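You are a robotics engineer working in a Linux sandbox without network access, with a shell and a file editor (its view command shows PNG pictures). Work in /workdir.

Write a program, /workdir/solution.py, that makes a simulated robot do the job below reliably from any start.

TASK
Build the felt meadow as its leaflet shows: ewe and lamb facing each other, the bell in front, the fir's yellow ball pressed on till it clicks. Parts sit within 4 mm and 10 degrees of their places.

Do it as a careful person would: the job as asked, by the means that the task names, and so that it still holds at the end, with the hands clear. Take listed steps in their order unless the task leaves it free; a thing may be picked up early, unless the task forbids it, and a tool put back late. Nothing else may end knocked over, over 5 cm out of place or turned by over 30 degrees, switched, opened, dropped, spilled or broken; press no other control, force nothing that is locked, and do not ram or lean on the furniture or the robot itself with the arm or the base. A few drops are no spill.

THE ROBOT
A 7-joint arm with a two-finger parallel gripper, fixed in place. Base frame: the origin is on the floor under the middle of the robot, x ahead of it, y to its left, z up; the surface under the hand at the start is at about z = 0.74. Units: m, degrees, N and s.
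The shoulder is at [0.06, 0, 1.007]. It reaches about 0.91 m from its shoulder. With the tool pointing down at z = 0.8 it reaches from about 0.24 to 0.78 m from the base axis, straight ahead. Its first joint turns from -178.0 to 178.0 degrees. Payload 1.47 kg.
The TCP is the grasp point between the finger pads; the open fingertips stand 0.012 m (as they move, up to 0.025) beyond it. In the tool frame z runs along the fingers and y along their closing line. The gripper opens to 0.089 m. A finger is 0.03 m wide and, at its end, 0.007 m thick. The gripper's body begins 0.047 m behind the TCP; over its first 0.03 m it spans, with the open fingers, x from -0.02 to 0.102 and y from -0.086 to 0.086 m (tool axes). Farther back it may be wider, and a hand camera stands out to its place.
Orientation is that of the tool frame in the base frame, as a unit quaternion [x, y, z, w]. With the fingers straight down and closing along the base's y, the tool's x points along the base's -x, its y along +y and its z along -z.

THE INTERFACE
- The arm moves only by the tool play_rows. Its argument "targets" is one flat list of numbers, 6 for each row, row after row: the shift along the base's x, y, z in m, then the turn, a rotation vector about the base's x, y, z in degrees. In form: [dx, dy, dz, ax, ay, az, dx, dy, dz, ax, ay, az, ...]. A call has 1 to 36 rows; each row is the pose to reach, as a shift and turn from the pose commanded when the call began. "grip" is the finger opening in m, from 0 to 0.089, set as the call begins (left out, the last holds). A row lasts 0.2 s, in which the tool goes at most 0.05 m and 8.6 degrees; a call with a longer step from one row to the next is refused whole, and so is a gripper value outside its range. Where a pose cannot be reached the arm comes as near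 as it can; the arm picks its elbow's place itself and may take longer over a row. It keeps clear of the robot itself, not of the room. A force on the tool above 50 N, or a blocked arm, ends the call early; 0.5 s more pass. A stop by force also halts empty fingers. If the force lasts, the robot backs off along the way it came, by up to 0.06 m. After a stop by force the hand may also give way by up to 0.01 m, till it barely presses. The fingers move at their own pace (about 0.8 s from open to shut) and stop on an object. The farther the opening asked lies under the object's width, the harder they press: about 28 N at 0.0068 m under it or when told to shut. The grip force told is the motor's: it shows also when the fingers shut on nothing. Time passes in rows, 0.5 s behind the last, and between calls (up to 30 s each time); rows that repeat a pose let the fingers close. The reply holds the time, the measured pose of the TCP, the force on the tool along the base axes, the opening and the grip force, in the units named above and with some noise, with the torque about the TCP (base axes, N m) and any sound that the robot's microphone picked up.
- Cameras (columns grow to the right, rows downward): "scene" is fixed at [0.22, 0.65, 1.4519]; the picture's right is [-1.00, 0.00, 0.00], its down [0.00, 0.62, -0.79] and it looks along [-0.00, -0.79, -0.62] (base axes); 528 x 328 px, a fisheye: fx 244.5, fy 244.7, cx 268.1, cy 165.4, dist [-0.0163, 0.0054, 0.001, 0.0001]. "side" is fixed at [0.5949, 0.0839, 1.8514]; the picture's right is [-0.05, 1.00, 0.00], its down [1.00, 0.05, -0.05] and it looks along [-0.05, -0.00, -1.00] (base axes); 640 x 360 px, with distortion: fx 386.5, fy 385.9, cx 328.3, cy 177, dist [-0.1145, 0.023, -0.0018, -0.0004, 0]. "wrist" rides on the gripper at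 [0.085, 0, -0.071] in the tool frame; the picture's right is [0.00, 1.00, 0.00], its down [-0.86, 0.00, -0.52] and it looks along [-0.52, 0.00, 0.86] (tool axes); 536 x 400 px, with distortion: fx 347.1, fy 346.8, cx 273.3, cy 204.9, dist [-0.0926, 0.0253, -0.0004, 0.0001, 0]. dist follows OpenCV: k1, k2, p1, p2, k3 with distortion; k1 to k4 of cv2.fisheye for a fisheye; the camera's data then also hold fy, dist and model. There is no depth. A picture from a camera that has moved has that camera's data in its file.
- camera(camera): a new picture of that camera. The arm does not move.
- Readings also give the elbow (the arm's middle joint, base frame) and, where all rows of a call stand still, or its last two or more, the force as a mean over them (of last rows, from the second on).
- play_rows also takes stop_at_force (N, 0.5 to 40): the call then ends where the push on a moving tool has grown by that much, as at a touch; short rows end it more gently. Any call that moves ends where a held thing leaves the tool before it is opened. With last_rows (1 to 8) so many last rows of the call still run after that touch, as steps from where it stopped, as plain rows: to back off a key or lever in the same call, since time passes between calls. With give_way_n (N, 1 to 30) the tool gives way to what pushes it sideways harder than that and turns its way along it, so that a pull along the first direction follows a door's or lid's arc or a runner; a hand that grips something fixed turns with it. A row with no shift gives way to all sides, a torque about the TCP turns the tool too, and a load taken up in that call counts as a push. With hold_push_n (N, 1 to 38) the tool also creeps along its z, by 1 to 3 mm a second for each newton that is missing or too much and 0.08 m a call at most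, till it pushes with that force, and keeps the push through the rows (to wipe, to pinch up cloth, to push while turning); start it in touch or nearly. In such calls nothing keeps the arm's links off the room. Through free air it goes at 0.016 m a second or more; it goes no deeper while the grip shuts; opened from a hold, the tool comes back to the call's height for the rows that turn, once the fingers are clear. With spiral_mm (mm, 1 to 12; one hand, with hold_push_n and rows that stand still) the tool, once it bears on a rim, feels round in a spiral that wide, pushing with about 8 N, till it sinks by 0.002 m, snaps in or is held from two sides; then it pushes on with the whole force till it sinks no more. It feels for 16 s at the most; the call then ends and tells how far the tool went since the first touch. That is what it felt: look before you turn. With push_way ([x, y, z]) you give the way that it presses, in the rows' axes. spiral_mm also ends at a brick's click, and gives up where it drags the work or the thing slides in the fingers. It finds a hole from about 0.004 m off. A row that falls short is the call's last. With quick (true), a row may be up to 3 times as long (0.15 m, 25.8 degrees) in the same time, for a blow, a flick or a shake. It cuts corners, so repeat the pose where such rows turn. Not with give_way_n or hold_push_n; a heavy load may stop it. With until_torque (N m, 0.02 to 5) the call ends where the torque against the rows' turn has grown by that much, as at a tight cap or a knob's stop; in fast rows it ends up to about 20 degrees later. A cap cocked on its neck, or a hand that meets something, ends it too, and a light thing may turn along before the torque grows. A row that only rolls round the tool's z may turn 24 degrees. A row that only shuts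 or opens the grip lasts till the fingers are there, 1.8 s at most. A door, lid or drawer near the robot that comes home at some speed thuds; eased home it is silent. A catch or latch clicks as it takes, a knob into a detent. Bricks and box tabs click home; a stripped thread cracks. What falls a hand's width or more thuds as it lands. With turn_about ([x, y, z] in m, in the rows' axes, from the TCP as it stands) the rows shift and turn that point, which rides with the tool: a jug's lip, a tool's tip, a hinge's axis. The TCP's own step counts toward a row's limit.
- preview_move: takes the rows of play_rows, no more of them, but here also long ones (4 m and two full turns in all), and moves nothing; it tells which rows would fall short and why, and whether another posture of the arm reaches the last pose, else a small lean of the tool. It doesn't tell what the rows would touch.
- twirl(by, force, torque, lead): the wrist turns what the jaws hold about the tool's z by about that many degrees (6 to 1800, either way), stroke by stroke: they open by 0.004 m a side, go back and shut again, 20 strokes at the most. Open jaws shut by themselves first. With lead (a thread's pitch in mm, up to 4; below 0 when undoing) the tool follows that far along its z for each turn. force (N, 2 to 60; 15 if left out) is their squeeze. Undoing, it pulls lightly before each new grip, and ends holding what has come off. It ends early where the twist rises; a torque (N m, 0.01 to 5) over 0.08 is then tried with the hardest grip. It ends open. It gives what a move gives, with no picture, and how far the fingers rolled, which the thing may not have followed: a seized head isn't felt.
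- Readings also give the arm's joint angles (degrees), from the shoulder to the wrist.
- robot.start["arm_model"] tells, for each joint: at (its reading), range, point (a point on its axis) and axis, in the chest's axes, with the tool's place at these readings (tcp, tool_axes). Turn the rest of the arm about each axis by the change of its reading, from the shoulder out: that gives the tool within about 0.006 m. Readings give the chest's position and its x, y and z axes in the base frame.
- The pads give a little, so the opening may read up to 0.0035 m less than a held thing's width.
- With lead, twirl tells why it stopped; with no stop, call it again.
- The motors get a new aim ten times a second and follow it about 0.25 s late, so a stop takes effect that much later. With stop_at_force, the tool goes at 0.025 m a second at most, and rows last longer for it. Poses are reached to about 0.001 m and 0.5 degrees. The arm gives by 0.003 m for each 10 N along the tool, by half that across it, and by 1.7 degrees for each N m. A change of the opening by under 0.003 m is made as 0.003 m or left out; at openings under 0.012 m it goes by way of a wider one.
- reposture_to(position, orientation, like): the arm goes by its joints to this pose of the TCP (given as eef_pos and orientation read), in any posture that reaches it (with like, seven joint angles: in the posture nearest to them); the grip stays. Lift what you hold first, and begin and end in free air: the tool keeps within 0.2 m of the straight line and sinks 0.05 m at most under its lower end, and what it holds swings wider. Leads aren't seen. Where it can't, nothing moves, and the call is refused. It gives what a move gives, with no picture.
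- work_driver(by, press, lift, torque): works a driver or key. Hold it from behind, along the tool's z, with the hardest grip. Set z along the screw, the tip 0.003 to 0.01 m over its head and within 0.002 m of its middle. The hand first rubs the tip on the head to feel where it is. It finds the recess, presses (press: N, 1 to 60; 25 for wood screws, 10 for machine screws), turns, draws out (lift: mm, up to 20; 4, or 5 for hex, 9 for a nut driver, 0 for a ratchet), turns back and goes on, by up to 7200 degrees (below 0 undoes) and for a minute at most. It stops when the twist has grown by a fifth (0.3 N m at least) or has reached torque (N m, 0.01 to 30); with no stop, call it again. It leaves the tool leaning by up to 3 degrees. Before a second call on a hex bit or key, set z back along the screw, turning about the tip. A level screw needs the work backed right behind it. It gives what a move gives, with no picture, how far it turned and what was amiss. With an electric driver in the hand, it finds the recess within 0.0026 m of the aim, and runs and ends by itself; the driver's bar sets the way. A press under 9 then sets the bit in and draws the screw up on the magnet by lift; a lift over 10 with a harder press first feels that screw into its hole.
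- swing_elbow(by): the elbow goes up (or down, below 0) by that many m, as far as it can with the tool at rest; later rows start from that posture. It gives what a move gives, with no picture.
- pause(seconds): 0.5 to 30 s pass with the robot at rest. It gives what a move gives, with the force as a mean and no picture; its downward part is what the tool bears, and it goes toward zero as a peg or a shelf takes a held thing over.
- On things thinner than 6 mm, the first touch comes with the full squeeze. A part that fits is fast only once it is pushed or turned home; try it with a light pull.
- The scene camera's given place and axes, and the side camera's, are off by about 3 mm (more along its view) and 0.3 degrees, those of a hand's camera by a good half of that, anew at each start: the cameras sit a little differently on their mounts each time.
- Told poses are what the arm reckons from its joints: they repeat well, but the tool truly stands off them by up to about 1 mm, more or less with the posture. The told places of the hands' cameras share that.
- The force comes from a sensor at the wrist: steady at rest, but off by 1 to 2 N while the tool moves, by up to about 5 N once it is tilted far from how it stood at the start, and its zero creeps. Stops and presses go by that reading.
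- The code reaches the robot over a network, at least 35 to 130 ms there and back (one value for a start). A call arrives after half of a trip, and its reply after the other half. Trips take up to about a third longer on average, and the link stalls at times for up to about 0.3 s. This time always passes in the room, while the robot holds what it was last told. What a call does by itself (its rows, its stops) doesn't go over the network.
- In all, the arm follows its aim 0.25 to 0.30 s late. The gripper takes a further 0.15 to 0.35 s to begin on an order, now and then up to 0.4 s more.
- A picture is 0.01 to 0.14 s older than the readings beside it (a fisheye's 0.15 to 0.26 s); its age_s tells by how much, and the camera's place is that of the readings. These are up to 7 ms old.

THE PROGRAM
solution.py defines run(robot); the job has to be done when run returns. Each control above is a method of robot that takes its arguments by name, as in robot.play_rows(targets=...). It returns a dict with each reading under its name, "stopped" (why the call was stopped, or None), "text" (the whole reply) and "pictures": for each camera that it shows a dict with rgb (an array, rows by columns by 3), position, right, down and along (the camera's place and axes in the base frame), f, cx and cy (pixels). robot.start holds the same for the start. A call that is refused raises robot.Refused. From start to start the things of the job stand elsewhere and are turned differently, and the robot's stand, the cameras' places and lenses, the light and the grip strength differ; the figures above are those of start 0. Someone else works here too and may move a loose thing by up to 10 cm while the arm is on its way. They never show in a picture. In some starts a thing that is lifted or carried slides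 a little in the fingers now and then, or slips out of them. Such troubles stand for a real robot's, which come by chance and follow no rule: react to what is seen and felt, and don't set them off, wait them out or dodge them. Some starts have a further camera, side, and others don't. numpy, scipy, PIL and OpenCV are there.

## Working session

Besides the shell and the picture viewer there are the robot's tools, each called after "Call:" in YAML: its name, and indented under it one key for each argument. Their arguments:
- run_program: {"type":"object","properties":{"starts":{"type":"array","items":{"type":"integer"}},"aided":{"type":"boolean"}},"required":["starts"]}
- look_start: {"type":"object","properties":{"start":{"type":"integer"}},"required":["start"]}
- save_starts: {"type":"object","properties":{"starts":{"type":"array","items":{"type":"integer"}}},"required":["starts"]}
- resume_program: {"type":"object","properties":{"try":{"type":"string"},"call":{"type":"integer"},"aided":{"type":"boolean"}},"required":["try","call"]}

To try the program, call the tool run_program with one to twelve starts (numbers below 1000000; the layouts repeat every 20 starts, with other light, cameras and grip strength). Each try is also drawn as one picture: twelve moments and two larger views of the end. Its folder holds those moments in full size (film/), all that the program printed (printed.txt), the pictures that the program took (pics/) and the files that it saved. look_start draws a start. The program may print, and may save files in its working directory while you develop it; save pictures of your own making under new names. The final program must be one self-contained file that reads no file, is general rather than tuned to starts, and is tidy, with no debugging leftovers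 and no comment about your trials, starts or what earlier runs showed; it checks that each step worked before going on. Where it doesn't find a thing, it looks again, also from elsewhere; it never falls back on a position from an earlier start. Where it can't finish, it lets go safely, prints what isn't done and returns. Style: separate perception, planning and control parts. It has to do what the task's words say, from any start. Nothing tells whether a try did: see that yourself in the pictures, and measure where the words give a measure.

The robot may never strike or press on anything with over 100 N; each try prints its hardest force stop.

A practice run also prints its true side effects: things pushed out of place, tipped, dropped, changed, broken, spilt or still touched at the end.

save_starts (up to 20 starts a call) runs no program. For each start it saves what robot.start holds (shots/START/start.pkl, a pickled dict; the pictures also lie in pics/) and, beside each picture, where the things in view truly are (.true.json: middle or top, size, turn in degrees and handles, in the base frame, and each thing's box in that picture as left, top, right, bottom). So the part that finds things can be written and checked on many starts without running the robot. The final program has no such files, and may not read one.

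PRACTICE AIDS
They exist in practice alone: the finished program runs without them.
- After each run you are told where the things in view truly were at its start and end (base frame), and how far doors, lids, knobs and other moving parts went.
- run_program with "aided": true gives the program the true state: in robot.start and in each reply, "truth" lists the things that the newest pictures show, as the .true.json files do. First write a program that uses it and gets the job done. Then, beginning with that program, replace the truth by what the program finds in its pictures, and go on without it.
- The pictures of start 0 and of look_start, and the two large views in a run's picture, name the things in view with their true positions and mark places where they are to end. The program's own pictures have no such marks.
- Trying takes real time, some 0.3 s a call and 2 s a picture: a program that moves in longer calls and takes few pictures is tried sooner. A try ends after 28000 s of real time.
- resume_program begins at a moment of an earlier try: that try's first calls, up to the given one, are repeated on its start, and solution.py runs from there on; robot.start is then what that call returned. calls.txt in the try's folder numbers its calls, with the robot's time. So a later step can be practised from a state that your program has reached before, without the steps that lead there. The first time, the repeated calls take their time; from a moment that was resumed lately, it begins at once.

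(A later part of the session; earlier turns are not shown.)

View /workdir/tmp/end77_0.png

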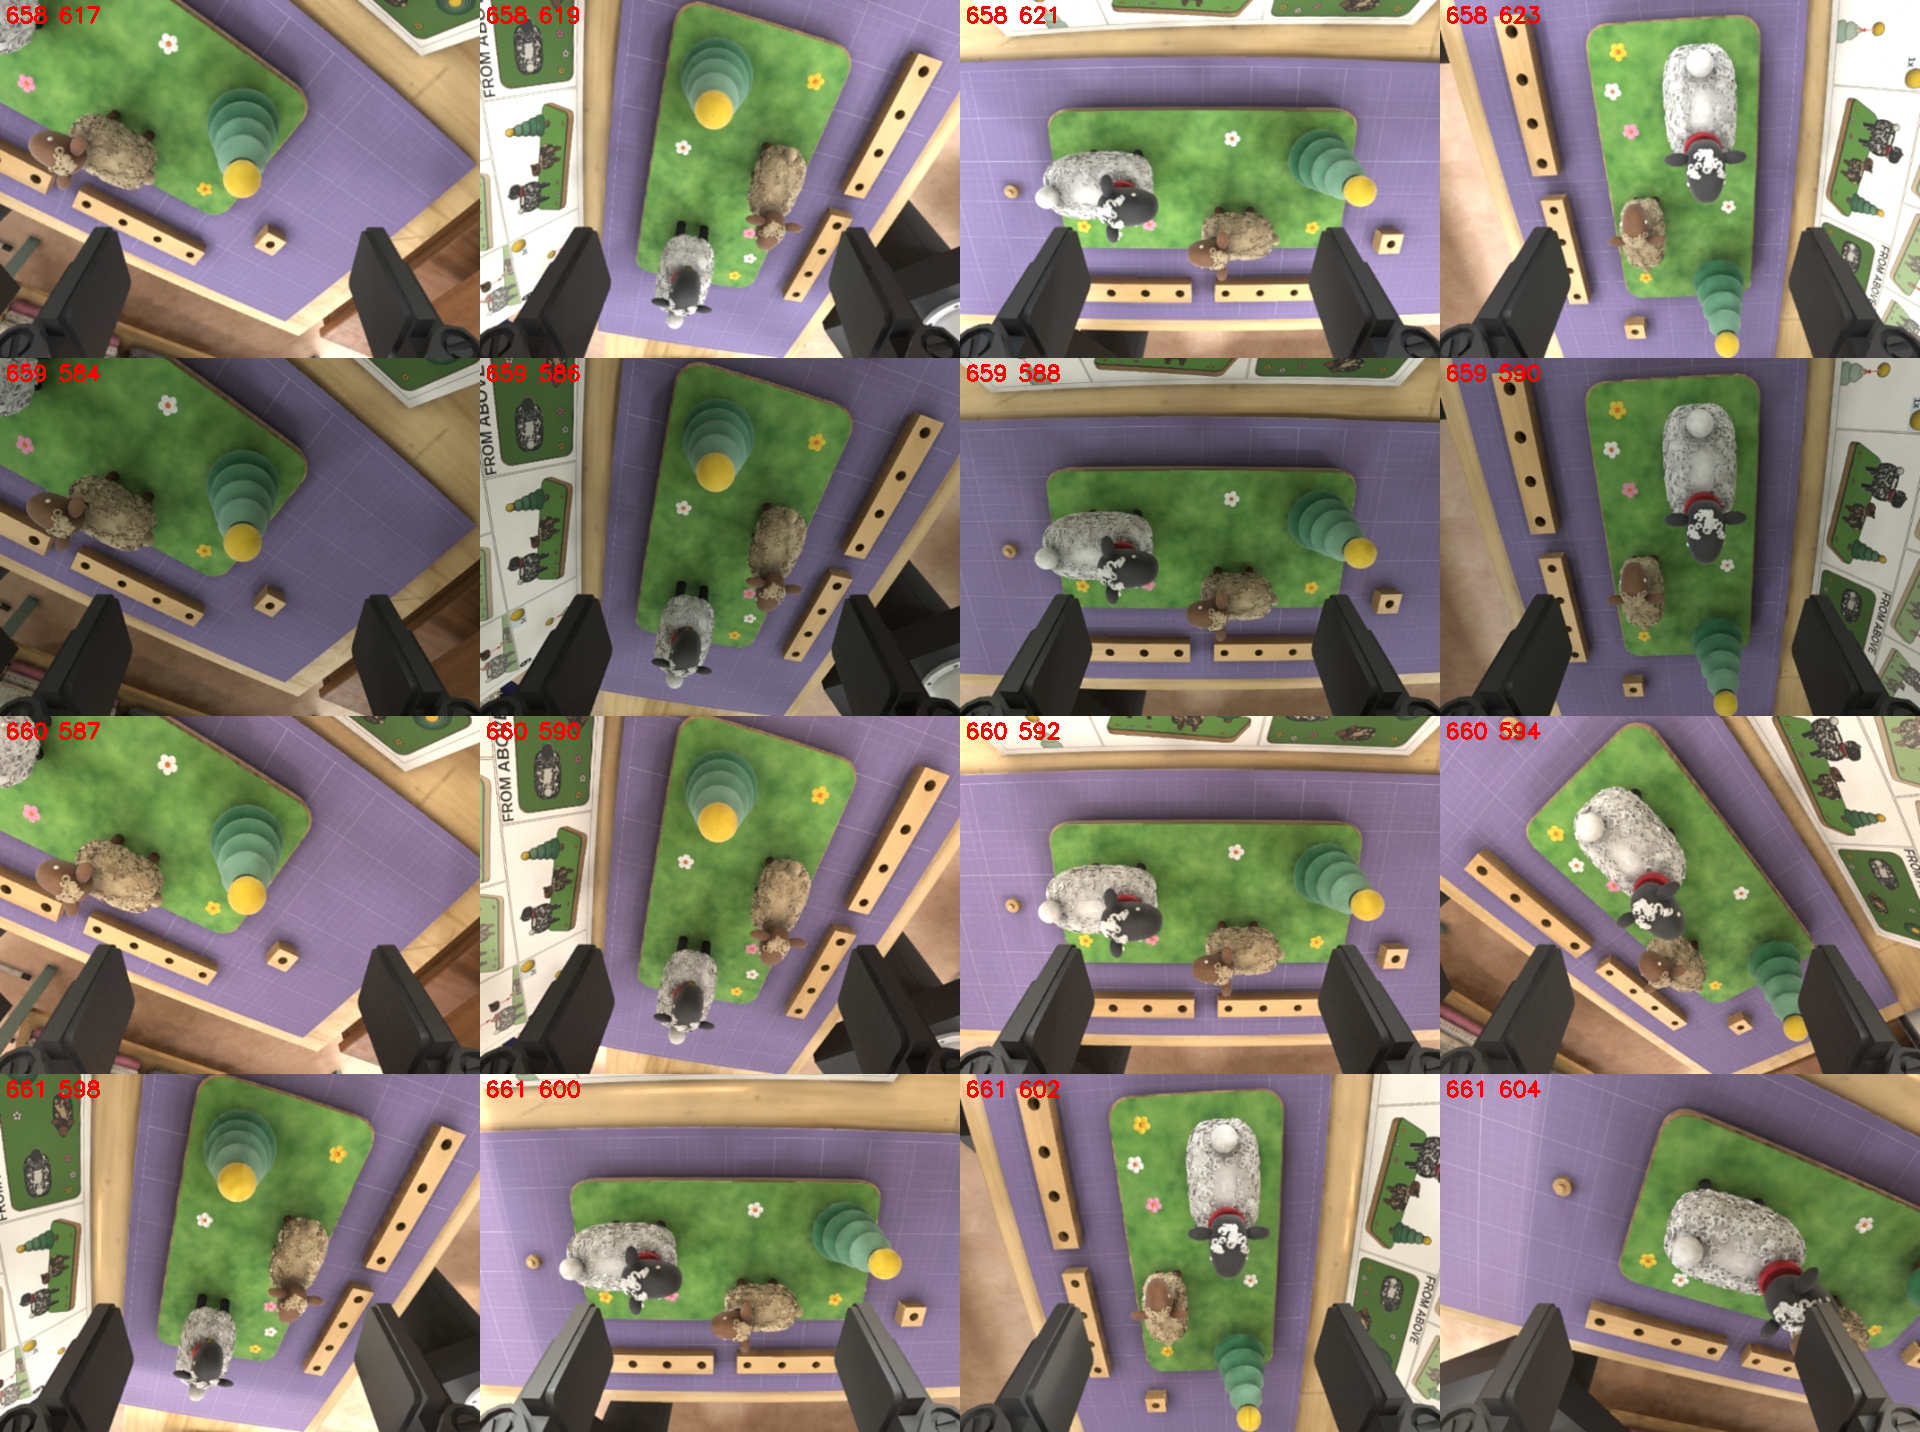

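View /workdir/tmp/end77_1.png

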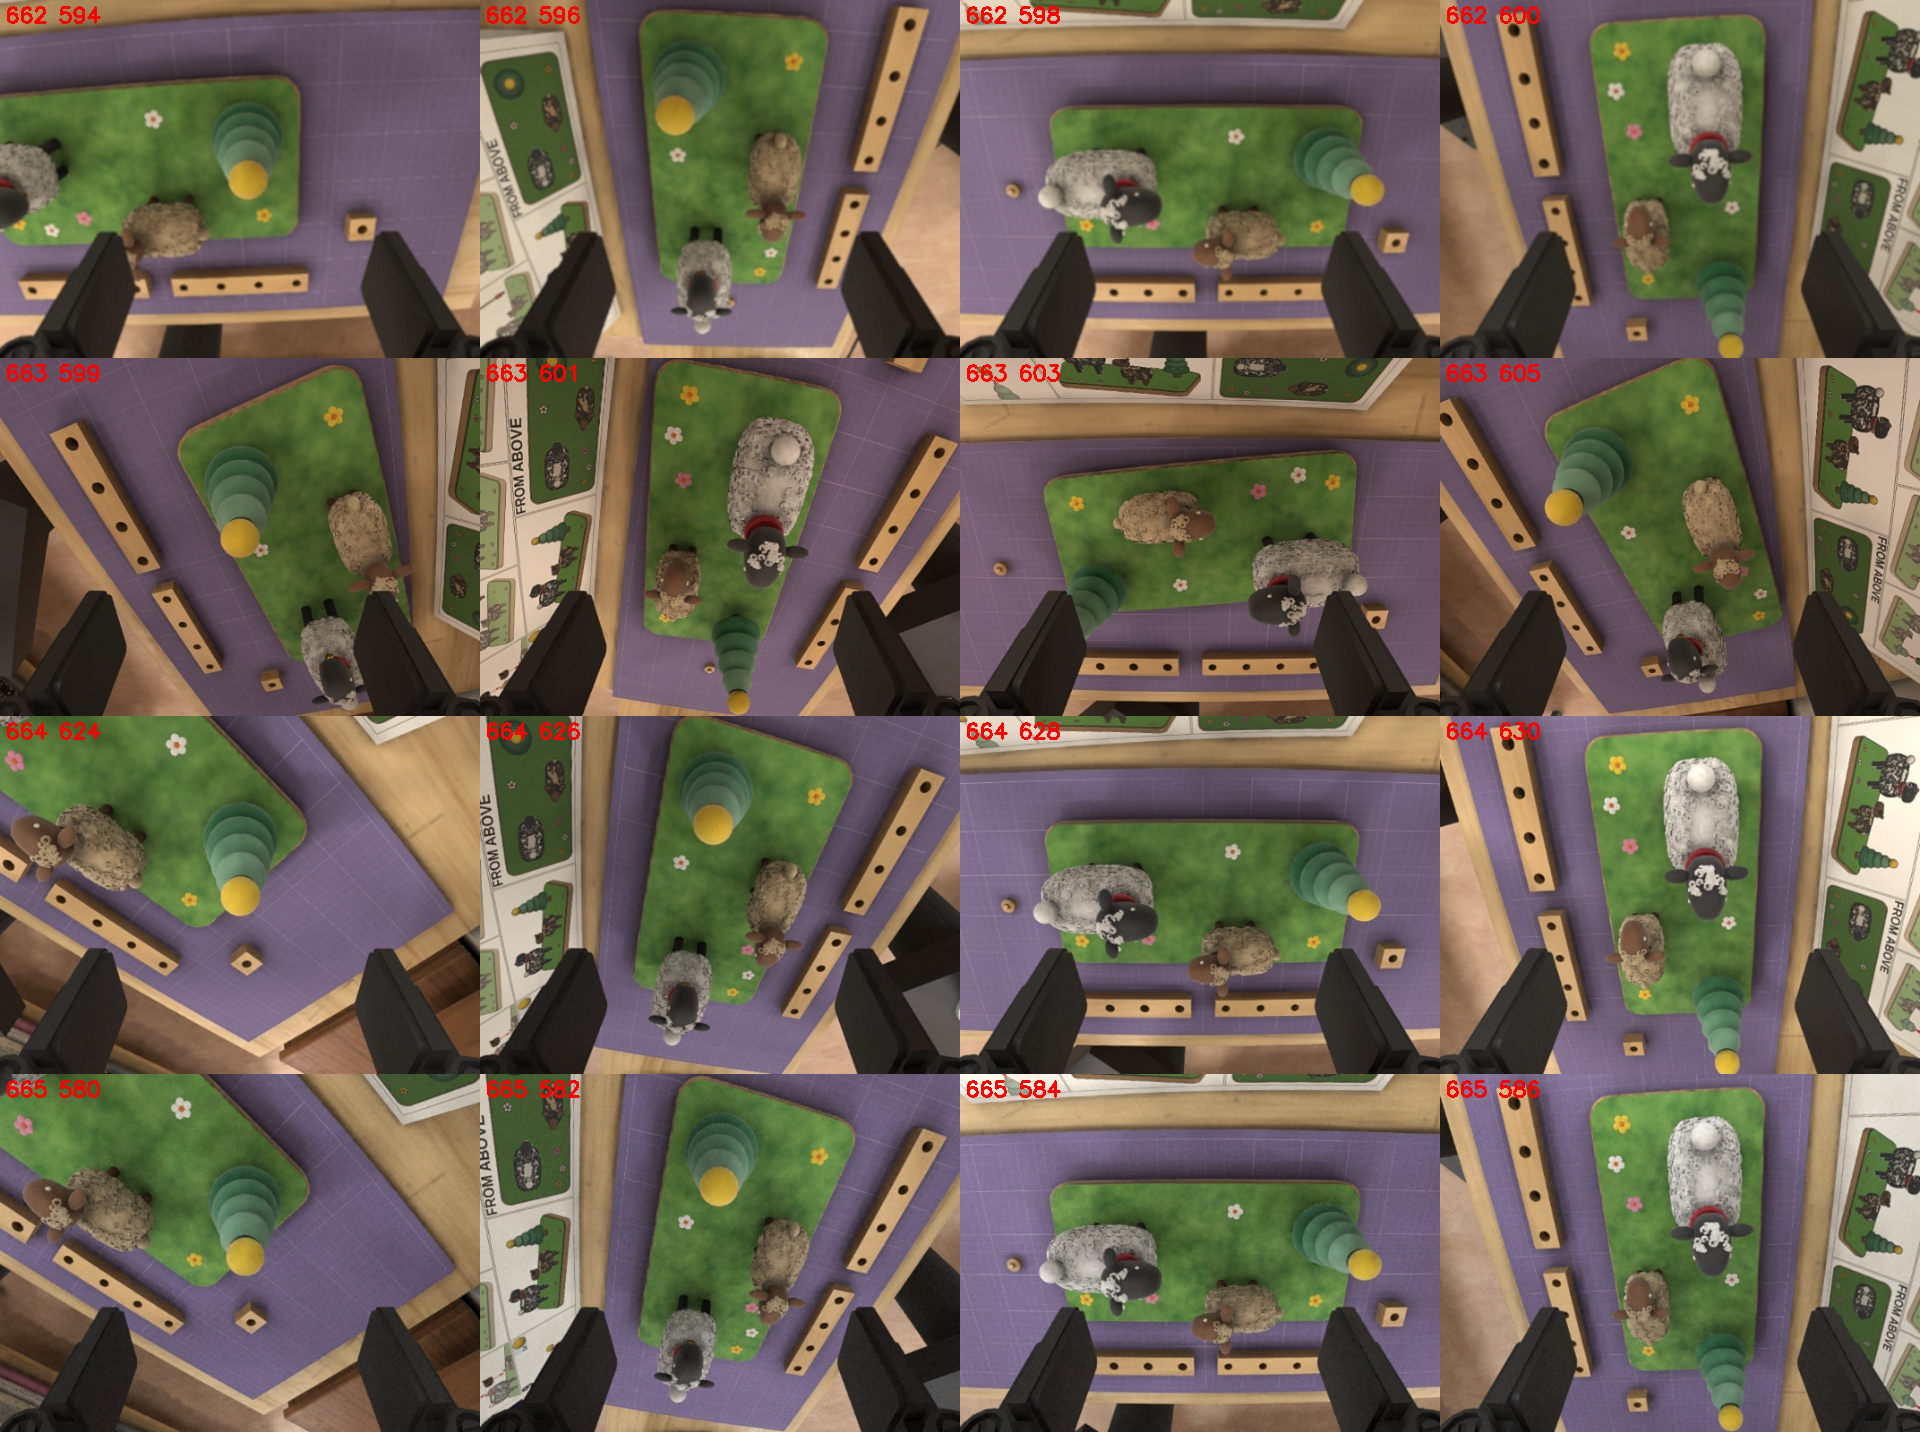

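View /workdir/tmp/end77_2.png

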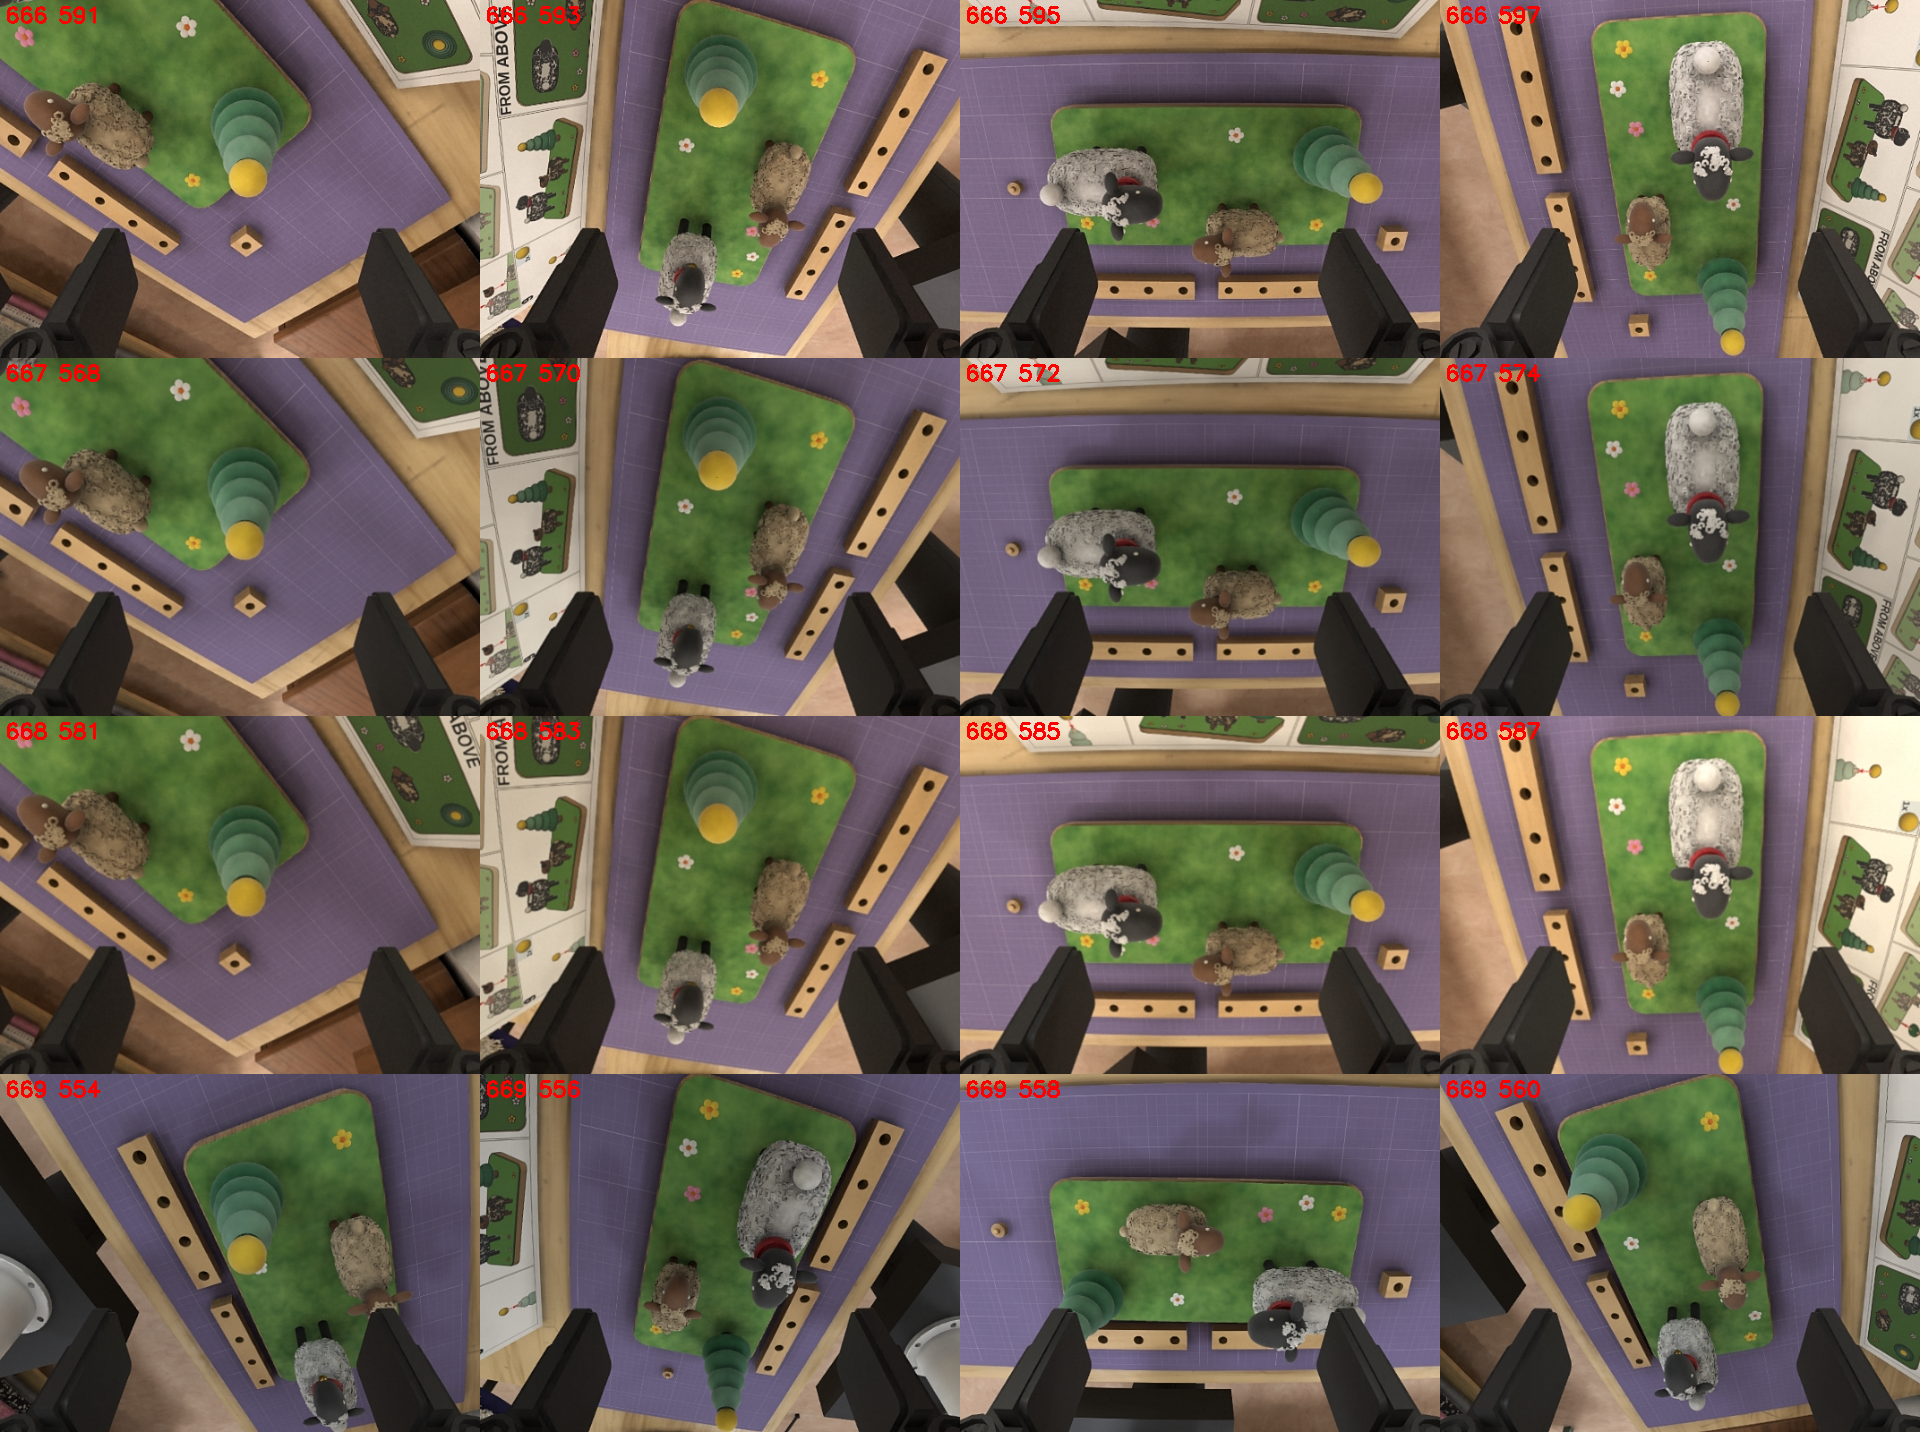

